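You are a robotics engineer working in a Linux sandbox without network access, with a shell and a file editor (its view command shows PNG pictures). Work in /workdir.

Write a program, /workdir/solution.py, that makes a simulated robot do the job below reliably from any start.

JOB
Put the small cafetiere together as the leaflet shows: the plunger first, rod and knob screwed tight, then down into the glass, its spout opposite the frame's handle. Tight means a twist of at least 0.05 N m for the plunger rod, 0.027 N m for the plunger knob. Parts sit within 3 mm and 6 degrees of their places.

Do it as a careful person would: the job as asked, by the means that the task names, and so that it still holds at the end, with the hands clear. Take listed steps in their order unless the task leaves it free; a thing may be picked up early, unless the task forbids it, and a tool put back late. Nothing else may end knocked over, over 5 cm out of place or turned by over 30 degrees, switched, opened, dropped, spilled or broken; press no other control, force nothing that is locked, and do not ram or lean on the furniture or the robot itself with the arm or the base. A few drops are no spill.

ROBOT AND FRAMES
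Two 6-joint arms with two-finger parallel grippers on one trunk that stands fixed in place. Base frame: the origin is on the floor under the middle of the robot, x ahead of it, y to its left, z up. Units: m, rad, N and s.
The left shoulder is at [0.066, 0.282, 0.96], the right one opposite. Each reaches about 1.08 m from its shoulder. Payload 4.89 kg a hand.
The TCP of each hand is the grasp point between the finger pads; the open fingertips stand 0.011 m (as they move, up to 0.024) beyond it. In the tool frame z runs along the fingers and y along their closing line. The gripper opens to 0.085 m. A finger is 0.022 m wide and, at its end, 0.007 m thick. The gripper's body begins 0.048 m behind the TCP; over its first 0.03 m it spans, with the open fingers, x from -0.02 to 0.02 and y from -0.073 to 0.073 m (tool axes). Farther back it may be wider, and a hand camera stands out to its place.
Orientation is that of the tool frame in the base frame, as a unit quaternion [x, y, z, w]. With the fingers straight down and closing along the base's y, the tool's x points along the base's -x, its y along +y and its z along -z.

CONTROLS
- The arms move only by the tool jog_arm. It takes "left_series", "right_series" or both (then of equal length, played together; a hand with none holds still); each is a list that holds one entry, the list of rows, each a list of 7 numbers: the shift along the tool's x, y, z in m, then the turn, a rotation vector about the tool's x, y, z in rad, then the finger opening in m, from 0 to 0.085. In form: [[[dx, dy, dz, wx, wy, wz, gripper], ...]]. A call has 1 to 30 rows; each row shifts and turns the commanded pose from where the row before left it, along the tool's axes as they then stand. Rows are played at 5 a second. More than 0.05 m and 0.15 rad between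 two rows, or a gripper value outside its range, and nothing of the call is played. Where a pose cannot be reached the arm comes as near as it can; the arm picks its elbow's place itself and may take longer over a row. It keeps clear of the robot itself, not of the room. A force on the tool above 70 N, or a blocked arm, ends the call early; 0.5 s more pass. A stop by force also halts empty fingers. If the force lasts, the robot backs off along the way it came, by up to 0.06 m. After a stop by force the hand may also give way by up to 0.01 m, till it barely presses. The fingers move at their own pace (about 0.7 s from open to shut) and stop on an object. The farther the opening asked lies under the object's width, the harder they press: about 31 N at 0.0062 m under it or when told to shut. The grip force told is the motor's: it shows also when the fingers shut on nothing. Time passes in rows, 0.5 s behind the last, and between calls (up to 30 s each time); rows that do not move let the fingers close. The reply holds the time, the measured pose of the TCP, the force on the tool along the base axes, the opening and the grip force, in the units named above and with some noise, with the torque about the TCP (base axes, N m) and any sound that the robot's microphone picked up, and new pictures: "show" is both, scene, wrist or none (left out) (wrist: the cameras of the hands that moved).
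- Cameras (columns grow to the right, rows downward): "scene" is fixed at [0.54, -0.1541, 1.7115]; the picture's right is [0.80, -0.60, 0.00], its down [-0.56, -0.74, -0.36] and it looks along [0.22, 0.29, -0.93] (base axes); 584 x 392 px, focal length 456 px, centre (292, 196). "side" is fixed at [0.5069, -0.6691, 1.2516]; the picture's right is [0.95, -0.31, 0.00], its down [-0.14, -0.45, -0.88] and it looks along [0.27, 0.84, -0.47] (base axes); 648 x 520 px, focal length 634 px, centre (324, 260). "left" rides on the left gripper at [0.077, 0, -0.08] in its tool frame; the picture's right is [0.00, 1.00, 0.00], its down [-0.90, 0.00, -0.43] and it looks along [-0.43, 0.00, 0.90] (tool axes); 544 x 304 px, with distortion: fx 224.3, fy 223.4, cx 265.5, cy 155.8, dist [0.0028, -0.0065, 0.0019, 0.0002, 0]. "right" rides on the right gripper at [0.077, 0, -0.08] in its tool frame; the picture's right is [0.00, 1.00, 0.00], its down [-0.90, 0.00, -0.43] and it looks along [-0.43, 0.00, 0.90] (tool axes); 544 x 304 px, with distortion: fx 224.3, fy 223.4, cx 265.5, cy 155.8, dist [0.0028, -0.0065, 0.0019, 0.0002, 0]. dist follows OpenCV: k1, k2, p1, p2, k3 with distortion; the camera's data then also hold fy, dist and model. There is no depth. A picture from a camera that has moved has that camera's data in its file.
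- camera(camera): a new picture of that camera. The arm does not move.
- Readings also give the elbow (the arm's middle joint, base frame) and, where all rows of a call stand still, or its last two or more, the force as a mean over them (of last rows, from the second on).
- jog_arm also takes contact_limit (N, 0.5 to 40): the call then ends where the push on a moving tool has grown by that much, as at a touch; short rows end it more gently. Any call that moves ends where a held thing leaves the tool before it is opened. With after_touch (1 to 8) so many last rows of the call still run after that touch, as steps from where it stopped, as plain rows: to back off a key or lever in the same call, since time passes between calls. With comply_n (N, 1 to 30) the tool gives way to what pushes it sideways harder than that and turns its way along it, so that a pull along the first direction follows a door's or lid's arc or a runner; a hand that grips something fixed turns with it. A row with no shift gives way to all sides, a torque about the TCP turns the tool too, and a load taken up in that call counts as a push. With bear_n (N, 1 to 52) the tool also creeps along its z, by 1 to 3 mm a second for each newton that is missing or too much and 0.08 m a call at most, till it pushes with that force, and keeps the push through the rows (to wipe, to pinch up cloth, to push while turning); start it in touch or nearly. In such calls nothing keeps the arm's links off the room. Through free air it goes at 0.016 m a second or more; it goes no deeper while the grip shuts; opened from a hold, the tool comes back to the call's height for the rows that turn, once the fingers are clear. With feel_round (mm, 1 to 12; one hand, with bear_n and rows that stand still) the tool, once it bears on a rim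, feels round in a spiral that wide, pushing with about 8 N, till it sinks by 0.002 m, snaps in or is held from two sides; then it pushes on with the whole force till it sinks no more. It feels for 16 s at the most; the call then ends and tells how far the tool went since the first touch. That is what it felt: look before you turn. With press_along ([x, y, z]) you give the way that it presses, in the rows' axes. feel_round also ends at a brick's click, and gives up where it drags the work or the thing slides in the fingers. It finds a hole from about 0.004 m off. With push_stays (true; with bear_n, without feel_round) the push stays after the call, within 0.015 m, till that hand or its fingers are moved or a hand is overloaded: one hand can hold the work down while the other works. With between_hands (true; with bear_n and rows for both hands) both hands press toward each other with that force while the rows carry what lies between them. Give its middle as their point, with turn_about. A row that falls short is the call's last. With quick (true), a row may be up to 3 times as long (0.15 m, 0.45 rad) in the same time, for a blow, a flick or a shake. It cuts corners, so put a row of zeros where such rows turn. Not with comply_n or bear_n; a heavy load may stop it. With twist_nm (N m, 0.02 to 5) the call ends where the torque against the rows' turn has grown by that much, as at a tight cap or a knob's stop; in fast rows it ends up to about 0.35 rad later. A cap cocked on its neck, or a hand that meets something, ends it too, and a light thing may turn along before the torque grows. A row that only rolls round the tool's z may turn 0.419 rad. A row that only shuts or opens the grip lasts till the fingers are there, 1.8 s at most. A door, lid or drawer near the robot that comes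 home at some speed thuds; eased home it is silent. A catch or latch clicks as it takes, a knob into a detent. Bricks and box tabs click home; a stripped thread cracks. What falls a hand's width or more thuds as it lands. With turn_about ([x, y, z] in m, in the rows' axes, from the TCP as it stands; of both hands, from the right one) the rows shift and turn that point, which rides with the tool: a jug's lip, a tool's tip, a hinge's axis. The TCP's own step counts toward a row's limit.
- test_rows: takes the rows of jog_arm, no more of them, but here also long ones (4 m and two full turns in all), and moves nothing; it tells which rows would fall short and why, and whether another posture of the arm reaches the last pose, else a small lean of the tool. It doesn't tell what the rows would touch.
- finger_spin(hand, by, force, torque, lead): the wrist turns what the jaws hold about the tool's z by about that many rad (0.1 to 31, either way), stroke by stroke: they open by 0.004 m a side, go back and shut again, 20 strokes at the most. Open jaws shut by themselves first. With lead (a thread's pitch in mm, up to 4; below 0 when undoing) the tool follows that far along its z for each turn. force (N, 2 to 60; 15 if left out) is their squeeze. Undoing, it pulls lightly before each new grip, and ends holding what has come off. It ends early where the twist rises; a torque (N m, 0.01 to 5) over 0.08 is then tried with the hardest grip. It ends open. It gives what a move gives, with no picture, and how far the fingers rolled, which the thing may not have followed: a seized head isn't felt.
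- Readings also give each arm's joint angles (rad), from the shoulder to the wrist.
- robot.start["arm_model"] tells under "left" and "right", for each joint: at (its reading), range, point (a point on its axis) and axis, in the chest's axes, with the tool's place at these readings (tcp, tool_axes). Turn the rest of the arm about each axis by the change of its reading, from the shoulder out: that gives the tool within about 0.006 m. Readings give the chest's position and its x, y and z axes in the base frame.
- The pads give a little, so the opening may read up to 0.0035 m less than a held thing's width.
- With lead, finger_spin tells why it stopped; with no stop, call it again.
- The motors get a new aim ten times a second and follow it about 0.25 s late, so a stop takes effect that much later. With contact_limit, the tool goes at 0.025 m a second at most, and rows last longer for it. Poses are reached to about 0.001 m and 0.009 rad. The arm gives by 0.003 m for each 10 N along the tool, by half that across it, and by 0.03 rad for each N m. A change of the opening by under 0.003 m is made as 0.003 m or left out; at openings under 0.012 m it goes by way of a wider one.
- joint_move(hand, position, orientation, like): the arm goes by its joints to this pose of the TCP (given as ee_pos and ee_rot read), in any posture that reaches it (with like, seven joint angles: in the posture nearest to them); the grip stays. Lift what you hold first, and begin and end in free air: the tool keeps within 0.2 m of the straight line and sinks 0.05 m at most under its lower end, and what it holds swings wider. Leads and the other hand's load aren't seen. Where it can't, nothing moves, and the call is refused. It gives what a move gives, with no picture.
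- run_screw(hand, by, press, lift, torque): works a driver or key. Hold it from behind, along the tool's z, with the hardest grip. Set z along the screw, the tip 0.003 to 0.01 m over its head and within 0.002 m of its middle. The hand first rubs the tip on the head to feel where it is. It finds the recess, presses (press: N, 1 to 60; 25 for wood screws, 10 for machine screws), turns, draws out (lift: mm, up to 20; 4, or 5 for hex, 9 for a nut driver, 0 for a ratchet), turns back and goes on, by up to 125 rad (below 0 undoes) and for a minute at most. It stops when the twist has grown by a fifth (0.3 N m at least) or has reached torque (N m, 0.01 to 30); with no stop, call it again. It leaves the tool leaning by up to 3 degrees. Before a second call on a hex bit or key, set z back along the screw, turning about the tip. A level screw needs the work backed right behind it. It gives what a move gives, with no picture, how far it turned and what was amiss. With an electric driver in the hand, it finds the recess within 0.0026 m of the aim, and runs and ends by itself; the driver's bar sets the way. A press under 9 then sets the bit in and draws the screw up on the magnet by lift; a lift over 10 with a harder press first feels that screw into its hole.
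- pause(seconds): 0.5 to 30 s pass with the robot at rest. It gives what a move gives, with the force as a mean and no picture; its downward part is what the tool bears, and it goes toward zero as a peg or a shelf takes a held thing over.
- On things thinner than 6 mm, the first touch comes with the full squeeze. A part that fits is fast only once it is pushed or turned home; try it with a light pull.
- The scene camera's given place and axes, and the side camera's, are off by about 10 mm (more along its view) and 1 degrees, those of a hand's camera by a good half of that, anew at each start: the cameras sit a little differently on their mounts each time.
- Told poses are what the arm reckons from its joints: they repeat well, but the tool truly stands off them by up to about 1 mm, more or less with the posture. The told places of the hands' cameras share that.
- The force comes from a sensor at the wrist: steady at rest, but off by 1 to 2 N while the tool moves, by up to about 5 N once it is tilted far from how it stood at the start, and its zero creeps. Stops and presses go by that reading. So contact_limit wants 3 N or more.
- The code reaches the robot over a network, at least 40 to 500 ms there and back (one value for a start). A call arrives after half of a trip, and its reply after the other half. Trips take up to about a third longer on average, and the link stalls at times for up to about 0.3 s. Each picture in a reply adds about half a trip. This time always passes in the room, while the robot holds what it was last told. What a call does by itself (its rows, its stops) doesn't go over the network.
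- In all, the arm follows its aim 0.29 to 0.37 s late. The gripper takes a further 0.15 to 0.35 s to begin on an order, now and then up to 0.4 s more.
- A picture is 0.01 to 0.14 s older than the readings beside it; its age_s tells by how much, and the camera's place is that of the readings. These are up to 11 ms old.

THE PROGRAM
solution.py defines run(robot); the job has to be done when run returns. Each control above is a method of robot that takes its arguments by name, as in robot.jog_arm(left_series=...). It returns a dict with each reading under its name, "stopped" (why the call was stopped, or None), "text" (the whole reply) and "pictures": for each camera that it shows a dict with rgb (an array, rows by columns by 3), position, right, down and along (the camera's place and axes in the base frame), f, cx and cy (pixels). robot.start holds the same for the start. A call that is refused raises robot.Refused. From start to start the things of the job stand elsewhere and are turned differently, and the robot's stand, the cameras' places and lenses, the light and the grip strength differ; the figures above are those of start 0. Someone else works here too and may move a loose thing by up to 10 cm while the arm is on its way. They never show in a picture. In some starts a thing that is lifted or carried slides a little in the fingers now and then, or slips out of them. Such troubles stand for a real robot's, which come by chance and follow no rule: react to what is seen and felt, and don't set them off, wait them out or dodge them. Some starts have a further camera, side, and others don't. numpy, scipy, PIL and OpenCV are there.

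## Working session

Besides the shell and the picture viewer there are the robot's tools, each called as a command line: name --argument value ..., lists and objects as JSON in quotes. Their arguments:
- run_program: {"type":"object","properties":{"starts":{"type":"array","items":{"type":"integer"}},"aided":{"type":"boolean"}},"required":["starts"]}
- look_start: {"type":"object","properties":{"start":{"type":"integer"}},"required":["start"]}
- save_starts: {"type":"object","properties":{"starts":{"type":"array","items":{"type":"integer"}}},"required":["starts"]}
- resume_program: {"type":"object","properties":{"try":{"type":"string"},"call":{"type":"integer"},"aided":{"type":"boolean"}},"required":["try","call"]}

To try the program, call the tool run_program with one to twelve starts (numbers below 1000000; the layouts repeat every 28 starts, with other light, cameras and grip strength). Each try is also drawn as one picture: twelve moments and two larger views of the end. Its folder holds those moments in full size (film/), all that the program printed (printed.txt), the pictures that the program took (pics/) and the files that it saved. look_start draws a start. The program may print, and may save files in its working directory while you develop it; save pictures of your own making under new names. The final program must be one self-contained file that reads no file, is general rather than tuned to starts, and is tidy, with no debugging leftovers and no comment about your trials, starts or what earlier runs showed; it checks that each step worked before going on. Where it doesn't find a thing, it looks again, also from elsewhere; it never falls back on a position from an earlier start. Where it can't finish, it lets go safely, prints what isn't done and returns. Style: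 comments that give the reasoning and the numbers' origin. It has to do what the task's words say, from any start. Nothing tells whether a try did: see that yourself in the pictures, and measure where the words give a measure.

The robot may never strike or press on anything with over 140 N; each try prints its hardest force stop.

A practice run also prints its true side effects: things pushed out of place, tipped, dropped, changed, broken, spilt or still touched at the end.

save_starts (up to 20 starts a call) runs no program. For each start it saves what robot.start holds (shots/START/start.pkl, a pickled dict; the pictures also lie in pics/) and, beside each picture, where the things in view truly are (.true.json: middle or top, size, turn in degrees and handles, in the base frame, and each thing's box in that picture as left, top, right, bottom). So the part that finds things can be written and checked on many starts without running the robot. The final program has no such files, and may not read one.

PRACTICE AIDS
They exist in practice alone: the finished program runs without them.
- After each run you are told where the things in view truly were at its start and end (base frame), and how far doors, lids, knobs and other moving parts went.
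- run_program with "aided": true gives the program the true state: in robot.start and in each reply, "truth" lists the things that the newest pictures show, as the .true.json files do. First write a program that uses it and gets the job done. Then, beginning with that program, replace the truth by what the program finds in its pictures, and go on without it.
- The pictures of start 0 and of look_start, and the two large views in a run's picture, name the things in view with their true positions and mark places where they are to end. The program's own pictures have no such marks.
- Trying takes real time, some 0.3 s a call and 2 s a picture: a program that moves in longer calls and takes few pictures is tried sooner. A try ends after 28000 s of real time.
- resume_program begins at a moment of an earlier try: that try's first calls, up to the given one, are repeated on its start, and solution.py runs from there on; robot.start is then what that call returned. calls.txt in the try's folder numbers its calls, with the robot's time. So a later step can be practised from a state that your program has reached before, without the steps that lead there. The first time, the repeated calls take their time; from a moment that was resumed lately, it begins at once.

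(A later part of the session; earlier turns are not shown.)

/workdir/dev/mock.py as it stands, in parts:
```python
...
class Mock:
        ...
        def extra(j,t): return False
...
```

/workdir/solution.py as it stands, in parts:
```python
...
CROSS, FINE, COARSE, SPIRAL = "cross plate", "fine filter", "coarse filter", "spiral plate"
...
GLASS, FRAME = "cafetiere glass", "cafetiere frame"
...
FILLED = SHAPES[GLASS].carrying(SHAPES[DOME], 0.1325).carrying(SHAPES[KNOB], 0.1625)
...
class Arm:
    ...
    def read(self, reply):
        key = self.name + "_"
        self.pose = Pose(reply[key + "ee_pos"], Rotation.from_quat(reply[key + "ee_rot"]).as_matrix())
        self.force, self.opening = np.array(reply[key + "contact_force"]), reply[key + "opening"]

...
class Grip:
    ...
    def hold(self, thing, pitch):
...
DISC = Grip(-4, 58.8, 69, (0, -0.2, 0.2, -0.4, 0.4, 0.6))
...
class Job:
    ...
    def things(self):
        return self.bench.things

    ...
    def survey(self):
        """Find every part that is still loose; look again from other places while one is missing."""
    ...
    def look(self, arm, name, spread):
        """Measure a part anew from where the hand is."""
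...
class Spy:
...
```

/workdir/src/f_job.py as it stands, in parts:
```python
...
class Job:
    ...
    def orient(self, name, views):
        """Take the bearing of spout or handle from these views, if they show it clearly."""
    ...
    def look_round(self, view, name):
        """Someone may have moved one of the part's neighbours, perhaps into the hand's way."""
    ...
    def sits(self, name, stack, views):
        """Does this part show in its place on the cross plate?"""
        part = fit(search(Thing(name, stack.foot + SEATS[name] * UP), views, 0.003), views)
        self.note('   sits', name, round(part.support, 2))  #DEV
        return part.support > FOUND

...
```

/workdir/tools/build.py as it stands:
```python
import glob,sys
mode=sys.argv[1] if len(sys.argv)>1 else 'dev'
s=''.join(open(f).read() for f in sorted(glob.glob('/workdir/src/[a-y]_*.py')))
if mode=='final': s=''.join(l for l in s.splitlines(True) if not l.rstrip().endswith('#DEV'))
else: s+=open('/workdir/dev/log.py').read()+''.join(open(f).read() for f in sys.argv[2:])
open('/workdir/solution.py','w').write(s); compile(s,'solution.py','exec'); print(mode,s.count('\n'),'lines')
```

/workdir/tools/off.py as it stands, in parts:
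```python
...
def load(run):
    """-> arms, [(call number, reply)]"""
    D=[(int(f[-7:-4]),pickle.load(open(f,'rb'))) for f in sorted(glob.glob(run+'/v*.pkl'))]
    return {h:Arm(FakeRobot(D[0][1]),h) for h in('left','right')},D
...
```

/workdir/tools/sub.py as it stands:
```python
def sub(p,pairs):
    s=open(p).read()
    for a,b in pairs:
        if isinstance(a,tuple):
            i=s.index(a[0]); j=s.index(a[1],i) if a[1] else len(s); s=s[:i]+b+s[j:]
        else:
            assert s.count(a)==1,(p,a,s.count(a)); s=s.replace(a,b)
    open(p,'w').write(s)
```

```bash
cd /workdir; python tools/build.py dev; cat > dev/u8.py <<'E'
import pickle,glob,os,warnings; warnings.simplefilter('error')
import numpy as np
os.makedirs('/tmp/u8',exist_ok=True); os.chdir('/tmp/u8')
exec(open('/workdir/solution.py').read()); warnings.simplefilter('ignore',ResourceWarning)
D={int(f[-7:-4]):pickle.load(open(f,'rb')) for f in glob.glob('/workdir/runs/017_start6/v*.pkl')}
class R:
    start=D[0]; Refused=KeyError; q=[]
    def jog_arm(s,**k): return D[s.q.pop(0)]
r=R(); spy=Spy(r); j=Job(spy); r.q=[1,2,3,4]; j.survey(); L,Rr=j.arms
r.q=[7]; v=j.look(Rr,FINE,0.02); j.look_round(v,FINE)
Rr.hold=DISC.hold(j.things[FINE],0); Rr.hold.width=0.058; r.q=[17]; v=j.look(Rr,CROSS,0.02); j.look_round(v,CROSS); Rr.hold=None
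r.q=[26]; v=j.look(Rr,CROSS,0.006); j.sits(FINE,j.things[CROSS],[v])
r.q=[263]; j.look(L,GLASS,0.02); j.plunged=True; j.things[GLASS].shape=FILLED; r.q=[272,276,286]; j.look(L,GLASS,0.02);j.look(L,GLASS,0.02); j.look(L,FRAME,0.02)
j.framed=True; j.things[GLASS].foot=np.array([.805,.459,.748]); r.q=[295]; v=j.look(L,GLASS,.02); j.orient(FRAME,[v]); j.framed=j.plunged=False
j.unsure=FINE; j.park=lambda a:None; r.q=[1,2,3,4]; j.survey(); print(j.extra('x'))
E
OMP_NUM_THREADS=1 python dev/u8.py 2>&1 | tail; grep -v "jog_arm\|drift" /tmp/u8/log.txt | cut -c1-200
```

```text
dev 1546 lines
Exception ignored in: <_io.FileIO name='/workdir/solution.py' mode='rb' closefd=True>
Traceback (most recent call last):
  File "/workdir/dev/u8.py", line 4, in <module>
    exec(open('/workdir/solution.py').read()); warnings.simplefilter('ignore',ResourceWarning)
ResourceWarning: unclosed file <_io.TextIOWrapper name='/workdir/solution.py' mode='r' encoding='UTF-8'>
False
[4 t10 w7] survey [] fine filtr[ 0.8 -0.3  0. ]0.58 coarse fit[0.7 0.1 0. ]0.67 cafetieref[-1.1  0.4  0. ]0.32 plunger ko[-1.4  0.8  0. ]0.61 lid straie[-1.2  0.8  0. ]0.40 cross plae[-0.3  0.2  0. ]0
[4 t10 w7]    bearing cafetiere glass 359.5 0.19 was None true 358.0
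[4 t10 w7]    bearing cafetiere frame 92.6 0.58 was None true 92.0
[5 t25 w7] look fine filter moved [-0.1  0.6  0. ] sup 0.65 share 1.0 err [0.6 0.3 0. ]
[5 t25 w7]       neighbour coarse filter 1.0 0.92
[5 t25 w7]       neighbour lid strainer 1.0 0.65
[5 t25 w7]       neighbour cross plate 0.71 0.55
[5 t25 w7]       neighbour spiral plate 1.0 0.56
[5 t25 w7]       neighbour plunger rod 1.0 0.46
[6 t41 w7]    inhand fine filter 0.51 [-0.  -0.5  0.4] 0.031 err [0.8 0.  0.4] tilt 0 op 0.0589
[6 t41 w7] look cross plate moved [ 0.9 -0.2  0. ] sup 0.54 share 1.0 err [ 0.7 -0.   0. ]
[6 t41 w7]       neighbour lid strainer 1.0 0.63
[6 t41 w7]       neighbour spiral plate 1.0 0.73
[7 t56 w7] look cross plate moved [-0.4 -1.4  0. ] sup 0.35 share 1.0 err [ 0.3 -0.4  0. ]
[7 t56 w7]    sits fine filter 0.64
[8 t561 w8] look cafetiere glass moved [0.7 0.2 0. ] sup 0.58 share 1.0 err [-1.2 -0.3  0. ]
[8 t561 w8]    bearing cafetiere glass 357.7 0.36 was 359.5 true 358.0
[9 t580 w8] look cafetiere glass moved [ 1.  -0.1  0. ] sup 0.57 share 1.0 err [-0.2 -0.4  0. ]
[9 t580 w8]    bearing cafetiere glass 176.2 0.05 was 357.7 true 358.0
[10 t588 w8] look cafetiere glass moved [-0.6  1.6  0. ] sup 0.43 share 0.7 err [-0.8  1.2  0. ]
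[11 t606 w8] look cafetiere frame moved [-0.1 -2.1  0. ] sup 0.4 share 1.0 err [-1.2 -1.7  0. ]
[12 t625 w8] look cafetiere glass moved [-0.3  1.5  0. ] sup 0.45 share 0.67 err [-0.3  1.5  0. ]
[12 t625 w8]    bearing cafetiere frame 88.8 0.8 was 92.6 true 90.0
[16 t10 w14] survey [] fine filtr[ 0.8 -0.3  0. ]0.58 coarse fit[0.7 0.1 0. ]0.67 cafetieref[-1.1  0.4  0. ]0.32 plunger ko[-1.4  0.8  0. ]0.61 lid straie[-1.2  0.8  0. ]0.40 cross plae[-0.3  0.2  0. 
[16 t10 w14]    bearing cafetiere glass 359.5 0.19 was None true 358.0
[16 t10 w14]    bearing cafetiere frame 92.6 0.58 was 88.8 true 92.0
```

run_program --starts '[28,29,32,33,37,41,42,45,46,48,49,52]' --aided true

```text
start 28: the program ran to its end; ended at 858 s after 363 calls; force stops 0; side effects: none; picture: runs/018_start28/film.png
truly, at the start (base frame, m): cafetiere frame middle [0.76, 0.048, 0.785], turned 63.0 degrees; cafetiere glass middle [0.909, 0.203, 0.805], turned 132.0 degrees; cross plate middle [0.739, 0.24, 0.753], turned 58.0 degrees; fine filter middle [0.751, -0.163, 0.769], turned 87.0 degrees; coarse filter middle [0.747, -0.245, 0.769], turned 87.0 degrees; spiral plate middle [0.755, -0.082, 0.771], turned 87.0 degrees; lid strainer middle [0.934, 0.037, 0.752], turned -27.0 degrees; domed lid middle [0.846, -0.111, 0.769], turned -2.0 degrees; plunger rod middle [0.827, -0.252, 0.818], turned 87.0 degrees; plunger knob middle [0.722, 0.378, 0.751], turned -76.0 degrees; ring burr middle [0.72, -0.44, 0.752], turned 90.0 degrees; grounds drawer middle [0.721, -0.54, 0.76], turned -90.0 degrees; crank knob middle [0.82, -0.43, 0.757], turned 90.0 degrees; drying rack middle [0.789, -0.165, 0.758], turned -93.0 degrees; bean hopper middle [0.88, -0.53, 0.763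], turned 90.0 degrees
truly, at the end (base frame, m): cafetiere frame middle [0.76, 0.047, 0.785], turned 63.0 degrees; cafetiere glass middle [0.75, 0.026, 0.813], turned 62.0 degrees; cross plate middle [0.75, 0.025, 0.765], turned 173.0 degrees; fine filter middle [0.75, 0.026, 0.759], turned -160.0 degrees; coarse filter middle [0.75, 0.025, 0.762], turned -160.0 degrees; spiral plate middle [0.75, 0.025, 0.767], turned -129.0 degrees; lid strainer middle [0.75, 0.026, 0.878], turned -109.0 degrees; domed lid middle [0.75, 0.026, 0.892], turned -73.0 degrees; plunger rod middle [0.75, 0.025, 0.844], turned -134.0 degrees; plunger knob middle [0.75, 0.025, 0.921], turned -168.0 degrees; ring burr middle [0.72, -0.44, 0.752], turned 90.0 degrees; grounds drawer middle [0.721, -0.54, 0.76], turned -90.0 degrees
The cafetiere is together.

start 29: the program ran to its end; ended at 839 s after 392 calls; force stops 0; side effects: none; picture: runs/018_start29/film.png
truly, at the start (base frame, m): cafetiere frame middle [0.797, 0.268, 0.785], turned -151.0 degrees; cafetiere glass middle [0.849, 0.148, 0.805], turned 9.0 degrees; cross plate middle [1.005, -0.002, 0.753], turned -86.0 degrees; fine filter middle [0.783, -0.126, 0.769], turned 74.0 degrees; coarse filter middle [0.761, -0.205, 0.769], turned 74.0 degrees; spiral plate middle [0.805, -0.047, 0.771], turned 74.0 degrees; lid strainer middle [0.887, -0.11, 0.77], turned 119.0 degrees; domed lid middle [1.016, -0.263, 0.752], turned -87.0 degrees; plunger rod middle [0.837, -0.23, 0.818], turned 74.0 degrees; plunger knob middle [0.849, 0.037, 0.751], turned 51.0 degrees; drying rack middle [0.82, -0.137, 0.758], turned -106.0 degrees
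truly, at the end (base frame, m): cafetiere frame middle [0.798, 0.268, 0.785], turned -152.0 degrees; cafetiere glass middle [0.818, 0.279, 0.813], turned -156.0 degrees; cross plate middle [0.819, 0.279, 0.765], turned 30.0 degrees; fine filter middle [0.818, 0.279, 0.759], turned 134.0 degrees; coarse filter middle [0.819, 0.279, 0.762], turned 164.0 degrees; spiral plate middle [0.819, 0.279, 0.767], turned -166.0 degrees; lid strainer middle [0.819, 0.279, 0.878], turned -79.0 degrees; domed lid middle [0.819, 0.279, 0.892], turned 109.0 degrees; plunger rod middle [0.819, 0.279, 0.844], turned -170.0 degrees; plunger knob middle [0.819, 0.279, 0.921], turned 80.0 degrees
Could not lay the cross plate out: no hand can get at the cross plate.
Could not lay the cross plate out: no hand can get at the cross plate.
Could not lay the cross plate out: the cross plate is not where it was.
The cafetiere is together.

start 32: the program ran to its end; ended at 647 s after 237 calls; force stops 0; side effects: none; picture: runs/018_start32/film.png
truly, at the start (base frame, m): cafetiere frame middle [0.824, 0.264, 0.785], turned -3.0 degrees; cafetiere glass middle [0.724, 0.102, 0.805], turned 106.0 degrees; cross plate middle [0.673, 0.298, 0.753], turned 43.0 degrees; fine filter middle [0.791, -0.139, 0.769], turned 92.0 degrees; coarse filter middle [0.794, -0.221, 0.769], turned 92.0 degrees; spiral plate middle [0.789, -0.057, 0.771], turned 92.0 degrees; lid strainer middle [0.691, -0.143, 0.752], turned -67.0 degrees; domed lid middle [0.977, -0.15, 0.752], turned 133.0 degrees; plunger rod middle [0.874, -0.222, 0.818], turned 92.0 degrees; plunger knob middle [0.927, 0.173, 0.751], turned 174.0 degrees; drying rack middle [0.829, -0.138, 0.758], turned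 -88.0 degrees
truly, at the end (base frame, m): cafetiere frame middle [0.824, 0.264, 0.785], turned -3.0 degrees; cafetiere glass middle [0.724, 0.102, 0.805], turned 106.0 degrees; cross plate middle [0.833, 0.049, 0.753], turned -172.0 degrees; fine filter middle [0.834, 0.05, 0.747], turned -154.0 degrees; coarse filter middle [0.834, 0.05, 0.75], turned -81.0 degrees; spiral plate middle [0.834, 0.049, 0.755], turned -127.0 degrees; lid strainer middle [0.691, -0.143, 0.752], turned -67.0 degrees; domed lid middle [0.977, -0.15, 0.752], turned 133.0 degrees; plunger rod middle [0.833, 0.049, 0.832], turned -105.0 degrees; plunger knob middle [0.927, 0.173, 0.751], turned 174.0 degrees
Could not screw the plunger rod tight: no hand can get at the cross plate.
Could not screw the plunger rod tight: no hand can get at the cross plate.
Could not screw the plunger rod tight: no hand can get at the cross plate.
Could not screw the plunger rod tight: the cross plate is not where it was.
Could not screw the plunger rod tight: no hand can get at the cross plate.
Not done: screw the plunger rod tight; put the lid strainer on; put the domed lid on; put the plunger knob on; screw the plunger knob tight; lower the plunger into the glass; set the glass into the frame, spout opposite the handle.

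start 33: the program ran to its end; ended at 448 s after 221 calls; force stops 0; side effects: none; picture: runs/018_start33/film.png
truly, at the start (base frame, m): cafetiere frame middle [0.754, 0.275, 0.785], turned -166.0 degrees; cafetiere glass middle [0.893, 0.436, 0.805], turned -6.0 degrees; cross plate middle [0.911, 0.173, 0.753], turned -87.0 degrees; fine filter middle [0.74, -0.073, 0.769], turned 74.0 degrees; coarse filter middle [0.717, -0.152, 0.769], turned 74.0 degrees; spiral plate middle [0.763, 0.005, 0.771], turned 74.0 degrees; lid strainer middle [0.966, 0.014, 0.752], turned -30.0 degrees; domed lid middle [0.865, -0.171, 0.76], turned 157.0 degrees; plunger rod middle [0.792, -0.178, 0.818], turned 74.0 degrees; plunger knob middle [0.809, 0.14, 0.751], turned -154.0 degrees; drying rack middle [0.776, -0.084, 0.758], turned -106.0 degrees
truly, at the end (base frame, m): cafetiere frame middle [0.754, 0.275, 0.785], turned -166.0 degrees; cafetiere glass middle [0.893, 0.436, 0.805], turned -6.0 degrees; cross plate middle [0.786, -0.178, 0.771], turned -166.0 degrees; fine filter middle [0.786, -0.178, 0.765], turned 11.0 degrees; coarse filter middle [0.786, -0.178, 0.768], turned 47.0 degrees; spiral plate middle [0.786, -0.178, 0.773], turned 26.0 degrees; lid strainer middle [0.966, 0.014, 0.752], turned -30.0 degrees; domed lid middle [0.865, -0.171, 0.76], turned 157.0 degrees; plunger rod middle [0.786, -0.178, 0.855], turned 60.0 degrees; plunger knob middle [0.809, 0.14, 0.751], turned -154.0 degrees
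Could not put the plunger rod on: the plunger rod does not go on.
Could not put the plunger rod on: the right hand did not get where it was sent (None).
Could not put the plunger rod on: cannot find the cross plate, the plunger rod.
Could not put the plunger rod on: cannot find the cross plate, the plunger rod.
Could not put the plunger rod on: cannot find the cross plate, the plunger rod.
Not done: put the plunger rod on; screw the plunger rod tight; put the lid strainer on; put the domed lid on; put the plunger knob on; screw the plunger knob tight; lower the plunger into the glass; set the glass into the frame, spout opposite the handle.

start 37: the program ran to its end; ended at 855 s after 364 calls; force stops 0; side effects: none; picture: runs/018_start37/film.png
truly, at the start (base frame, m): cafetiere frame middle [0.865, 0.32, 0.785], turned 81.0 degrees; cafetiere glass middle [0.751, 0.369, 0.805], turned 65.0 degrees; cross plate middle [0.773, 0.137, 0.753], turned -91.0 degrees; fine filter middle [0.788, -0.228, 0.769], turned 92.0 degrees; coarse filter middle [0.791, -0.31, 0.769], turned 92.0 degrees; spiral plate middle [0.785, -0.146, 0.771], turned 92.0 degrees; lid strainer middle [0.971, -0.175, 0.752], turned -64.0 degrees; domed lid middle [0.951, -0.364, 0.752], turned -113.0 degrees; plunger rod middle [0.871, -0.31, 0.818], turned 92.0 degrees; plunger knob middle [0.733, 0.217, 0.751], turned 127.0 degrees; drying rack middle [0.826, -0.226, 0.758], turned -88.0 degrees
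truly, at the end (base frame, m): cafetiere frame middle [0.864, 0.32, 0.785], turned 78.0 degrees; cafetiere glass middle [0.859, 0.299, 0.813], turned 82.0 degrees; cross plate middle [0.86, 0.298, 0.765], turned -98.0 degrees; fine filter middle [0.859, 0.298, 0.759], turned 55.0 degrees; coarse filter middle [0.859, 0.298, 0.762], turned 67.0 degrees; spiral plate middle [0.859, 0.298, 0.767], turned 82.0 degrees; lid strainer middle [0.859, 0.298, 0.878], turned -117.0 degrees; domed lid middle [0.859, 0.298, 0.892], turned -100.0 degrees; plunger rod middle [0.86, 0.298, 0.844], turned 63.0 degrees; plunger knob middle [0.86, 0.298, 0.921], turned 66.0 degrees
Could not set the glass into the frame, spout opposite the handle: the cafetiere frame is not where it was.
The cafetiere is together.

start 41: the program ran to its end; ended at 754 s after 368 calls; force stops 0; side effects: none; picture: runs/018_start41/film.png
truly, at the start (base frame, m): cafetiere frame middle [0.937, 0.488, 0.785], turned -153.0 degrees; cafetiere glass middle [0.8, 0.174, 0.805], turned -7.0 degrees; cross plate middle [0.893, 0.176, 0.753], turned 6.0 degrees; fine filter middle [0.847, -0.02, 0.769], turned 85.0 degrees; coarse filter middle [0.84, -0.102, 0.769], turned 85.0 degrees; spiral plate middle [0.854, 0.062, 0.771], turned 85.0 degrees; lid strainer middle [0.919, 0.279, 0.752], turned 53.0 degrees; domed lid middle [1.009, 0.085, 0.752], turned -36.0 degrees; plunger rod middle [0.92, -0.112, 0.818], turned 85.0 degrees; plunger knob middle [0.773, 0.441, 0.751], turned -135.0 degrees; drying rack middle [0.885, -0.023, 0.758], turned -95.0 degrees
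truly, at the end (base frame, m): cafetiere frame middle [0.937, 0.488, 0.785], turned -152.0 degrees; cafetiere glass middle [0.957, 0.499, 0.813], turned -157.0 degrees; cross plate middle [0.958, 0.499, 0.765], turned 160.0 degrees; fine filter middle [0.958, 0.499, 0.759], turned 13.0 degrees; coarse filter middle [0.957, 0.499, 0.762], turned 50.0 degrees; spiral plate middle [0.957, 0.499, 0.767], turned 91.0 degrees; lid strainer middle [0.958, 0.498, 0.878], turned -152.0 degrees; domed lid middle [0.958, 0.498, 0.892], turned 115.0 degrees; plunger rod middle [0.958, 0.499, 0.844], turned 58.0 degrees; plunger knob middle [0.958, 0.499, 0.921], turned 10.0 degrees
The cafetiere is together.

start 42: the program ran to its end; ended at 565 s after 232 calls; force stops 0; side effects: press rod on the floor; picture: runs/018_start42/film.png
truly, at the start (base frame, m): cafetiere frame middle [0.872, 0.28, 0.785], turned 139.0 degrees; cafetiere glass middle [0.739, 0.412, 0.805], turned 11.0 degrees; cross plate middle [0.843, 0.436, 0.753], turned -179.0 degrees; fine filter middle [0.836, 0.058, 0.769], turned 83.0 degrees; coarse filter middle [0.826, -0.024, 0.769], turned 83.0 degrees; spiral plate middle [0.847, 0.139, 0.771], turned 83.0 degrees; lid strainer middle [0.738, -0.187, 0.752], turned 4.0 degrees; domed lid middle [0.694, 0.16, 0.752], turned -2.0 degrees; plunger rod middle [0.905, -0.037, 0.818], turned 83.0 degrees; plunger knob middle [0.672, 0.338, 0.751], turned 175.0 degrees; ring burr middle [0.72, -0.34, 0.752], turned 90.0 degrees; grounds drawer middle [0.721, -0.44, 0.76], turned -90.0 degrees; crank knob middle [0.82, -0.33, 0.757], turned 90.0 degrees
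truly, at the end (base frame, m): cafetiere frame middle [0.872, 0.28, 0.785], turned 139.0 degrees; cafetiere glass middle [0.739, 0.412, 0.805], turned 11.0 degrees; cross plate middle [0.7, 0.025, 0.753], turned 174.0 degrees; fine filter middle [0.7, 0.025, 0.747], turned 76.0 degrees; coarse filter middle [0.7, 0.025, 0.75], turned 72.0 degrees; spiral plate middle [0.699, 0.025, 0.755], turned 72.0 degrees; lid strainer middle [0.738, -0.187, 0.752], turned 4.0 degrees; domed lid middle [0.694, 0.16, 0.752], turned -2.0 degrees; plunger rod middle [0.52, 0.021, 0.005], turned 85.0 degrees; plunger knob middle [0.672, 0.338, 0.751], turned 175.0 degrees; crank middle [0.665, -0.579, 0.752], turned -90.0 degrees; grounds drawer middle [0.721, -0.44, 0.76], turned -90.0 degrees
Could not screw the plunger rod tight: the cross plate is not where it was.
Could not screw the plunger rod tight: the plunger rod is no longer between the fingers.
Could not screw the plunger rod tight: the fingers shut to 0.0000 m at the cross plate, which is 0.0060 m wide.
Could not screw the plunger rod tight: the fingers shut to 0.0000 m at the cross plate, which is 0.0060 m wide.
Could not screw the plunger rod tight: the fingers shut to 0.0000 m at the cross plate, which is 0.0060 m wide.
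Not done: screw the plunger rod tight; put the lid strainer on; put the domed lid on; put the plunger knob on; screw the plunger knob tight; lower the plunger into the glass; set the glass into the frame, spout opposite the handle.

start 45: the program ran to its end; ended at 789 s after 364 calls; force stops 0; side effects: none; picture: runs/018_start45/film.png
truly, at the start (base frame, m): cafetiere frame middle [0.896, 0.092, 0.785], turned -113.0 degrees; cafetiere glass middle [0.795, 0.249, 0.805], turned -18.0 degrees; cross plate middle [0.966, -0.167, 0.753], turned -136.0 degrees; fine filter middle [0.701, -0.129, 0.769], turned 71.0 degrees; coarse filter middle [0.674, -0.207, 0.769], turned 71.0 degrees; spiral plate middle [0.728, -0.052, 0.771], turned 71.0 degrees; lid strainer middle [0.802, -0.113, 0.77], turned -34.0 degrees; domed lid middle [0.724, -0.344, 0.752], turned -100.0 degrees; plunger rod middle [0.748, -0.236, 0.818], turned 71.0 degrees; plunger knob middle [0.717, 0.09, 0.751], turned 11.0 degrees; ring burr middle [0.72, -0.49, 0.752], turned 90.0 degrees; crank knob middle [0.82, -0.48, 0.757], turned 90.0 degrees; grounds drawer middle [0.721, -0.59, 0.76], turned -90.0 degrees; bean hopper middle [0.88, -0.58, 0.763], turned 90.0 degrees; drying rack middle [0.737, -0.142, 0.758], turned -109.0 degrees; crank middle [0.665, -0.729, 0.752], turned -90.0 degrees
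truly, at the end (base frame, m): cafetiere frame middle [0.894, 0.09, 0.785], turned -110.0 degrees; cafetiere glass middle [0.902, 0.111, 0.813], turned -116.0 degrees; cross plate middle [0.902, 0.111, 0.765], turned 89.0 degrees; fine filter middle [0.902, 0.111, 0.759], turned -19.0 degrees; coarse filter middle [0.903, 0.111, 0.762], turned 17.0 degrees; spiral plate middle [0.902, 0.111, 0.767], turned -29.0 degrees; lid strainer middle [0.902, 0.111, 0.878], turned 137.0 degrees; domed lid middle [0.902, 0.112, 0.892], turned 114.0 degrees; plunger rod middle [0.902, 0.111, 0.844], turned -13.0 degrees; plunger knob middle [0.902, 0.111, 0.921], turned 167.0 degrees; ring burr middle [0.72, -0.49, 0.752], turned 90.0 degrees
The cafetiere is together.

start 46: the program ran to its end; ended at 610 s after 283 calls; force stops 0; side effects: none; picture: runs/018_start46/film.png
truly, at the start (base frame, m): cafetiere frame middle [0.82, 0.166, 0.785], turned 174.0 degrees; cafetiere glass middle [0.664, 0.437, 0.805], turned -156.0 degrees; cross plate middle [0.879, -0.119, 0.753], turned 178.0 degrees; fine filter middle [0.696, -0.076, 0.769], turned 80.0 degrees; coarse filter middle [0.682, -0.157, 0.769], turned 80.0 degrees; spiral plate middle [0.709, 0.005, 0.771], turned 80.0 degrees; lid strainer middle [0.629, 0.251, 0.752], turned -52.0 degrees; domed lid middle [0.679, 0.116, 0.752], turned 60.0 degrees; plunger rod middle [0.76, -0.173, 0.818], turned 80.0 degrees; plunger knob middle [0.932, 0.206, 0.751], turned 43.0 degrees; ring burr middle [0.72, -0.39, 0.752], turned 90.0 degrees; drying rack middle [0.733, -0.083, 0.758], turned -100.0 degrees; crank knob middle [0.82, -0.38, 0.757], turned 90.0 degrees; grounds drawer middle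 [0.721, -0.49, 0.76], turned -90.0 degrees; bean hopper middle [0.88, -0.48, 0.763], turned 90.0 degrees
truly, at the end (base frame, m): cafetiere frame middle [0.85, 0.206, 0.785], turned 168.0 degrees; cafetiere glass middle [0.664, 0.437, 0.805], turned -156.0 degrees; cross plate middle [0.762, 0.091, 0.753], turned -35.0 degrees; fine filter middle [0.762, 0.09, 0.747], turned -134.0 degrees; coarse filter middle [0.763, 0.09, 0.75], turned -92.0 degrees; spiral plate middle [0.763, 0.09, 0.755], turned -98.0 degrees; lid strainer middle [0.762, 0.091, 0.786], turned -49.0 degrees; domed lid middle [0.762, 0.091, 0.8], turned 56.0 degrees; plunger rod middle [0.762, 0.091, 0.832], turned -101.0 degrees; plunger knob middle [0.932, 0.206, 0.751], turned 43.0 degrees; grounds drawer middle [0.721, -0.49, 0.76], turned -90.0 degrees; crank middle [0.665, -0.629, 0.752], turned -90.0 degrees; ring burr middle [0.72, -0.39, 0.752], turned 90.0 degrees
Could not put the plunger rod on: the right hand did not get where it was sent (stopped in row 5 (right hand): the held thing left the tool; the commanded pose is now the measured one).
Could not screw the plunger rod tight: the cafetiere frame is not where it was.
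Could not put the plunger knob on: no hand can get at the plunger knob.
Could not put the plunger knob on: no hand can get at the plunger knob.
Could not put the plunger knob on: no hand can get at the plunger knob.
Could not put the plunger knob on: no hand can get at the plunger knob.
Could not put the plunger knob on: no hand can get at the plunger knob.
Not done: put the plunger knob on; screw the plunger knob tight; lower the plunger into the glass; set the glass into the frame, spout opposite the handle.

start 48: the program ran to its end; ended at 808 s after 330 calls; force stops 0; side effects: none; picture: runs/018_start48/film.png
truly, at the start (base frame, m): cafetiere frame middle [0.894, 0.102, 0.785], turned 141.0 degrees; cafetiere glass middle [0.713, 0.312, 0.805], turned 24.0 degrees; cross plate middle [0.759, 0.049, 0.753], turned 51.0 degrees; fine filter middle [0.757, -0.176, 0.769], turned 68.0 degrees; coarse filter middle [0.726, -0.252, 0.769], turned 68.0 degrees; spiral plate middle [0.787, -0.1, 0.771], turned 68.0 degrees; lid strainer middle [0.632, 0.116, 0.752], turned 158.0 degrees; domed lid middle [0.922, -0.115, 0.763], turned -52.0 degrees; plunger rod middle [0.799, -0.285, 0.818], turned 68.0 degrees; plunger knob middle [0.772, 0.222, 0.751], turned -46.0 degrees; drying rack middle [0.792, -0.19, 0.758], turned -112.0 degrees; ring burr middle [0.72, -0.49, 0.752], turned 90.0 degrees
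truly, at the end (base frame, m): cafetiere frame middle [0.894, 0.102, 0.785], turned 141.0 degrees; cafetiere glass middle [0.713, 0.312, 0.805], turned 24.0 degrees; cross plate middle [0.712, 0.312, 0.757], turned 135.0 degrees; fine filter middle [0.712, 0.312, 0.751], turned 136.0 degrees; coarse filter middle [0.712, 0.312, 0.754], turned 151.0 degrees; spiral plate middle [0.712, 0.312, 0.759], turned 150.0 degrees; lid strainer middle [0.712, 0.312, 0.87], turned 97.0 degrees; domed lid middle [0.712, 0.313, 0.884], turned -108.0 degrees; plunger rod middle [0.712, 0.312, 0.836], turned 127.0 degrees; plunger knob middle [0.712, 0.312, 0.913], turned -98.0 degrees; ring burr middle [0.72, -0.49, 0.752], turned 90.0 degrees
Could not set the glass into the frame, spout opposite the handle: the cafetiere frame is not where it was.
Could not set the glass into the frame, spout opposite the handle: the cafetiere frame is not where it was.
Could not set the glass into the frame, spout opposite the handle: the cafetiere frame is not where it was.
Could not set the glass into the frame, spout opposite the handle: the cafetiere frame is not where it was.
Could not set the glass into the frame, spout opposite the handle: the cafetiere frame is not where it was.
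Not done: set the glass into the frame, spout opposite the handle.

start 49: the program ran to its end; ended at 867 s after 391 calls; force stops 0; side effects: none; picture: runs/018_start49/film.png
truly, at the start (base frame, m): cafetiere frame middle [0.748, 0.051, 0.785], turned -10.0 degrees; cafetiere glass middle [0.935, 0.261, 0.805], turned -110.0 degrees; cross plate middle [0.694, 0.205, 0.753], turned -18.0 degrees; fine filter middle [0.703, -0.259, 0.769], turned 93.0 degrees; coarse filter middle [0.707, -0.341, 0.769], turned 93.0 degrees; spiral plate middle [0.7, -0.178, 0.771], turned 93.0 degrees; lid strainer middle [0.829, -0.111, 0.755], turned 96.0 degrees; domed lid middle [0.928, -0.198, 0.752], turned -168.0 degrees; plunger rod middle [0.787, -0.341, 0.818], turned 93.0 degrees; plunger knob middle [0.744, -0.033, 0.751], turned -152.0 degrees; ring burr middle [0.72, -0.54, 0.752], turned 90.0 degrees; drying rack middle [0.741, -0.258, 0.758], turned -87.0 degrees; crank knob middle [0.82, -0.53, 0.757], turned 90.0 degrees; grounds drawer middle [0.721, -0.64, 0.76], turned -90.0 degrees; bean hopper middle [0.88, -0.63, 0.763], turned 90.0 degrees
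truly, at the end (base frame, m): cafetiere frame middle [0.748, 0.05, 0.785], turned -9.0 degrees; cafetiere glass middle [0.726, 0.053, 0.813], turned -171.0 degrees; cross plate middle [0.727, 0.053, 0.765], turned -90.0 degrees; fine filter middle [0.726, 0.054, 0.759], turned 20.0 degrees; coarse filter middle [0.726, 0.053, 0.762], turned 34.0 degrees; spiral plate middle [0.726, 0.053, 0.767], turned 19.0 degrees; lid strainer middle [0.727, 0.053, 0.878], turned -8.0 degrees; domed lid middle [0.728, 0.053, 0.892], turned 131.0 degrees; plunger rod middle [0.727, 0.053, 0.844], turned 55.0 degrees; plunger knob middle [0.727, 0.053, 0.921], turned -147.0 degrees; ring burr middle [0.72, -0.54, 0.752], turned 90.0 degrees
The cafetiere is together.

start 52: the program ran to its end; ended at 484 s after 213 calls; force stops 0; side effects: none; picture: runs/018_start52/film.png
truly, at the start (base frame, m): cafetiere frame middle [0.748, 0.007, 0.785], turned -101.0 degrees; cafetiere glass middle [0.959, -0.02, 0.805], turned -174.0 degrees; cross plate middle [0.902, 0.266, 0.753], turned -33.0 degrees; fine filter middle [0.866, -0.21, 0.769], turned 88.0 degrees; coarse filter middle [0.864, -0.292, 0.769], turned 88.0 degrees; spiral plate middle [0.869, -0.128, 0.771], turned 88.0 degrees; lid strainer middle [0.913, 0.161, 0.752], turned 47.0 degrees; domed lid middle [0.732, -0.174, 0.752], turned -112.0 degrees; plunger rod middle [0.944, -0.298, 0.818], turned 88.0 degrees; plunger knob middle [0.762, 0.231, 0.751], turned -154.0 degrees; drying rack middle [0.904, -0.211, 0.758], turned -92.0 degrees; ring burr middle [0.82, -0.49, 0.752], turned 90.0 degrees
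truly, at the end (base frame, m): cafetiere frame middle [0.748, 0.007, 0.785], turned -101.0 degrees; cafetiere glass middle [0.959, -0.02, 0.805], turned -174.0 degrees; cross plate middle [0.789, 0.148, 0.753], turned -38.0 degrees; fine filter middle [0.789, 0.148, 0.747], turned 23.0 degrees; coarse filter middle [0.789, 0.148, 0.75], turned 83.0 degrees; spiral plate middle [0.788, 0.148, 0.755], turned 69.0 degrees; lid strainer middle [0.913, 0.161, 0.752], turned 47.0 degrees; domed lid middle [0.732, -0.174, 0.752], turned -112.0 degrees; plunger rod middle [0.789, 0.148, 0.832], turned 110.0 degrees; plunger knob middle [0.762, 0.231, 0.751], turned -154.0 degrees
Could not put the lid strainer on: the lid strainer is not where it was.
Could not put the lid strainer on: the lid strainer is not where it was.
Could not put the lid strainer on: the lid strainer is not where it was.
Could not put the lid strainer on: the lid strainer is not where it was.
Could not put the lid strainer on: the lid strainer is not where it was.
Not done: put the lid strainer on; put the domed lid on; put the plunger knob on; screw the plunger knob tight; lower the plunger into the glass; set the glass into the frame, spout opposite the handle.
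```

```bash
cd /workdir
cat > tools/lg.sh <<'E'
#!/bin/bash
# lg.sh run start from to [pattern to drop]
awk -v a=$3 -v b=$4 '{n=substr($1,2)+0} n>=a&&n<=b' /workdir/runs/$1_start$2/log.txt | grep -v "${5:-zzzz}" | sed -e "s/jog_arm//; s/ w[0-9]*\]/]/; s/ \+/ /g; s/'turn_about': \[[^]]*\]/TA/; s/stopped in row/STOP/; s/: the force on the tool changed.*//; s/'contact_limit'/CL/; s/{'show': 'wrist'}/PIC/; s/ q7 [-0-9.]*//; s/{} //; s/cafetiere //g; s/plunger //g" | cut -c1-${W:-150}
E
chmod +x tools/lg.sh; grep -n "STEP put the plunger rod" runs/018_start{33,42}/log.txt | head -4; tools/lg.sh 018 33 80 200 "jog_arm\|neighbour" | head -50
```

```text
runs/018_start33/log.txt:152:[89 t174 w596] STEP put the plunger rod on
runs/018_start42/log.txt:163:[96 t202 w665] STEP put the plunger rod on
[81 t162] inhand spiral plate 0.74 [-0.3 0.3 -1. ] -0.009 err [ 0.2 -0.3 0.6] tilt 0 op 0.0572
[81 t162] look cross plate moved [-0.5 0.4 0. ] sup 0.61 share 1.0 err [-0.4 -0.2 0. ]
[83 t164] inhand spiral plate 0.66 [-0.5 0.4 -0.7] -0.004 err [ 1. -0. 0.4] tilt 0 op 0.0572
[83 t164] look cross plate moved [0.1 0.1 0. ] sup 0.55 share 1.0 err [-0.3 -0.1 0. ]
[86 t170] peck [0 0] sunk 10.0 False err [0.7 0.2 0. ]
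[89 t174] look cross plate moved [-1. 0.6 0. ] sup 0.57 share 1.0 err [-1.3 0.5 0. ]
[89 t174] sits spiral plate 0.62
[89 t174] STEP put the rod on
[89 t174] take rod right pitch 0.18 [15. 60.]
[92 t182] look rod moved [ 3.5 -0.3 0. ] sup 0.4 share 1.0 err [3.4 0.5 0. ]
[94 t184] look rod moved [-1.1 -0.2 0. ] sup 0.36 share 1.0 err [2.3 0.3 0. ]
[98 t189] held err [ 1.4 -0.3 -0.1]
[98 t189] inhand rod 0.45 [-0. -0.1 -0.9] 0.015 err [ 1.4 -0.3 -0.1] tilt 0 op 0.0061
[101 t195] inhand rod 0.47 [ 0.2 -0.1 -0.9] -0.031 err [ 0.5 0.8 19.8] tilt 0 op 0.0061
[101 t195] look cross plate moved [ 0.4 -1.2 0. ] sup 0.53 share 1.0 err [-0.9 -0.7 0. ]
[103 t197] inhand rod 0.44 [ 3.1 4. -4.6] -0.046 err [ 0.7 1. 20.2] tilt 0 op 0.0061
[103 t197] look cross plate moved [0.3 0.8 0. ] sup 0.36 share 1.0 err [-0.5 0.1 0. ]
[106 t201] peck [0 0] sunk -15.4 True err [ 1.1 1.9 19.4]
[110 t205] peck [1.1 0. ] sunk -15.5 True err [ 2. 0.9 19.5]
[114 t210] peck [0.6 1. ] sunk -15.4 True err [ 0.9 1. 19.4]
[118 t215] peck [-0.5 1. ] sunk -15.6 True err [ 1.6 1.4 19.6]
[122 t220] peck [-1.1 0. ] sunk -15.5 True err [ 1. 1.2 19.5]
[126 t224] peck [-0.6 -1. ] sunk -15.5 True err [ 1.3 1.7 19.5]
[130 t229] peck [ 0.6 -1. ] sunk -15.5 True err [ 1.2 1.1 19.5]
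[134 t234] peck [2.2 0. ] sunk -15.4 True err [ 1.4 1.4 19.4]
[138 t239] peck [1.8 1.3] sunk -15.2 True err [ 1.2 1.7 19.2]
[142 t244] peck [0.7 2.1] sunk -15.5 True err [ 1.1 1.7 19.5]
[146 t248] peck [-0.7 2.1] sunk -15.4 True err [ 1.4 1.4 19.4]
[150 t253] peck [-1.8 1.3] sunk -15.3 True err [ 1.7 1.5 19.3]
[154 t258] peck [-2.2 0. ] sunk -15.4 True err [ 0.7 1.6 19.4]
[158 t263] peck [-1.8 -1.3] sunk -15.6 True err [ 1. 1. 19.6]
[162 t267] peck [-0.7 -2.1] sunk -15.5 True err [ 1.1 1.2 19.5]
[166 t272] peck [ 0.7 -2.1] sunk -15.4 True err [ 1.6 1.1 19.4]
[170 t276] peck [ 1.8 -1.3] sunk -15.5 True err [ 1.8 1.7 19.5]
[174 t281] peck [1.8 1.3] sunk -15.6 True err [ 1.8 1.3 19.6]
[174 t281] TROUBLE the rod does not go on
[175 t285] drift [ 1.6 0.6 14.4] [ 0.008 -0.013 -0.001]
[175 t285] TROUBLE the right hand did not get where it was sent (None)
[179 t294] drift [ 1.7 -0.7 3.2] [-0.002 0.012 0.004]
[180 t297] drift [ 0.1 -0.1 0.7] [-0.002 0.018 0.004]
[181 t300] drift [0.4 0. 0. ] [-0.002 0.018 0.004]
[182 t302] drift [ 0.3 -0.5 -2.9] [-0.002 0.018 0.004]
[183 t304] drift [ 0.2 -0.5 -0.5] [-0.002 0.018 0.004]
[183 t304] survey ['cross plate', 'rod'] cafetieref[-1.2 -0.2 0. ]0.36 ko[-0.2 0.2 0. ]0.68 lid straie[-0.5 -0.4 0. ]0.49 domed lid[-3. 0.8 10.5]0.51 
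[184 t312] drift [ 0.8 -0.4 1.9] [-0.004 0.014 0.004]
[185 t314] drift [ 0.6 -0.8 0.6] [-0.004 0.014 0.004]
[186 t316] drift [ 0.5 -0.4 -1.7] [-0.004 0.014 0.004]
[187 t318] drift [ 0.8 -0.4 0.2] [-0.004 0.014 0.004]
[187 t318] survey ['cross plate', 'rod'] cafetieref[-1.1 1.1 0. ]0.35 ko[-0.2 0.5 0. ]0.67 lid straie[-0.1 -0.2 0. ]0.50 domed lid[-2.4 0.7 9.9]0.48 c
[188 t326] drift [ 0.5 -0.8 2.1] [-0.006 0.016 0.002]
```

```bash
cd /workdir; tools/lg.sh 018 42 78 175 "jog_arm\|neighbour\|bearing" | head -50
```

```text
[81 t177] peck [0 0] sunk 1.1 True err [-0.4 -0.1 0.9]
[85 t183] peck [1.1 0. ] sunk 1.1 True err [-0.6 -0.3 0.9]
[89 t189] peck [0.6 1. ] sunk 1.4 True err [-0.2 -0.6 0.6]
[93 t196] peck [-0.5 1. ] sunk 9.2 False err [-0.8 -0.6 0.8]
[96 t202] look cross plate moved [-1.5 1.4 0. ] sup 0.63 share 1.0 err [-1.1 -0.1 0. ]
[96 t202] sits spiral plate 0.64
[96 t202] STEP put the rod on
[96 t202] take rod right pitch 0.35 [30. 45.]
[98 t210] drift [-3.1 2.7 -1.5] [-0.001 0.004 -0.004]
[99 t212] drift [-3.2 2.8 -1.8] [-0.001 0.002 -0.004]
[99 t212] look rod moved [2.3 1.8 0. ] sup 0.51 share 1.0 err [2.2 1.7 0. ]
[100 t214] drift [-3.1 2.9 -1.6] [-0.001 0.002 -0.004]
[101 t215] drift [-3.1 2.9 -1.5] [-0.001 0.002 -0.004]
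[101 t215] look rod moved [0.2 0. 0. ] sup 0.5 share 1.0 err [2.4 1.7 0. ]
[102 t216] drift [-2.3 2.6 -1.7] [-0.001 0.002 -0.004]
[103 t218] drift [-2.6 3. -1.7] [-0.001 0.002 -0.004]
[104 t220] drift [-2.4 2.5 -1.6] [ 0.004 0.004 -0.007]
[105 t221] drift [-2.4 2.6 -1.6] [ 0.004 0.004 -0.007]
[105 t221] held err [ 2. 1.3 -1.6]
[105 t221] inhand rod 0.54 [-0.5 -1. -0.7] 0.015 err [ 2. 1.3 -1.6] tilt 1 op 0.006
[106 t223] drift [-2.3 2.6 -1.5] [-0.003 0.002 -0.006]
[107 t226] drift [-2.9 1.7 -1.7] [-0.003 0.003 -0.001]
[108 t228] drift [-2.8 1.7 -1.2] [-0.003 0.005 0. ]
[108 t228] inhand rod 0.64 [-0.5 -0.6 -0.9] 0.022 err [ 1.3 1.4 -1.2] tilt 0 op 0.006
[108 t228] look cross plate moved [0.4 0.1 0. ] sup 0.72 share 1.0 err [-0.8 -0.1 0. ]
[109 t230] drift [-3.2 1.4 -1.3] [-0.003 0.005 0. ]
[110 t232] drift [-3.2 1.6 -1.4] [-0.003 0.005 0. ]
[110 t232] inhand rod 0.66 [-0.7 -0.6 -0.9] 0.023 err [ 0.5 1.6 -1.4] tilt 0 op 0.006
[110 t232] look cross plate moved [-0.2 -0.1 0. ] sup 0.5 share 1.0 err [-1. -0.2 0. ]
[111 t233] drift [-2.9 2. -1.1] [-0.003 0.003 -0.001]
[112 t235] drift [-2.9 1.1 -1.5] [-0.003 0.005 0. ]
[113 t237] peck [0 0] sunk 1.6 True err [ 0.8 2.1 -1.6]
[114 t239] drift [-2.8 1.4 -0.5] [-0.003 0.005 0. ]
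[115 t240] drift [-2.8 1.3 -0.3] [-0.003 0.005 0. ]
[116 t242] peck [1.1 0. ] sunk 1.4 True err [ 0.6 2.4 -1.4]
[118 t245] drift [-3. 1.8 -0.5] [-0.003 0.005 0. ]
[119 t247] peck [0.6 1. ] sunk 1.4 True err [ 1. 1.3 -1.4]
[120 t248] drift [-2.7 1.9 -0.4] [-0.003 0.005 0. ]
[121 t250] drift [-2.7 2. -0.4] [-0.003 0.005 0. ]
[122 t252] peck [-0.5 1. ] sunk 1.5 True err [ 1.5 1.6 -1.5]
[123 t253] drift [-2.5 2.1 -0.5] [-0.003 0.005 0. ]
[124 t254] drift [-3.2 1.6 -0.3] [-0.003 0.005 0. ]
[125 t256] peck [-1.1 0. ] sunk 1.8 True err [ 1. 1.5 -1.8]
[126 t258] drift [-3.1 1.8 0.2] [-0.003 0.005 0. ]
[127 t259] drift [-2.9 1.5 0.2] [-0.003 0.005 0. ]
[128 t261] peck [-0.6 -1. ] sunk 1.7 True err [ 1.2 1.3 -1.7]
[129 t263] drift [-2.6 1.8 0.2] [-0.003 0.005 0. ]
[130 t264] drift [-2.9 1.7 -0. ] [-0.003 0.005 0. ]
[131 t266] peck [ 0.6 -1. ] sunk 1.5 True err [ 1.4 1.6 -1.5]
[132 t268] drift [-2.7 1.7 -0.2] [-0.003 0.005 0. ]
```

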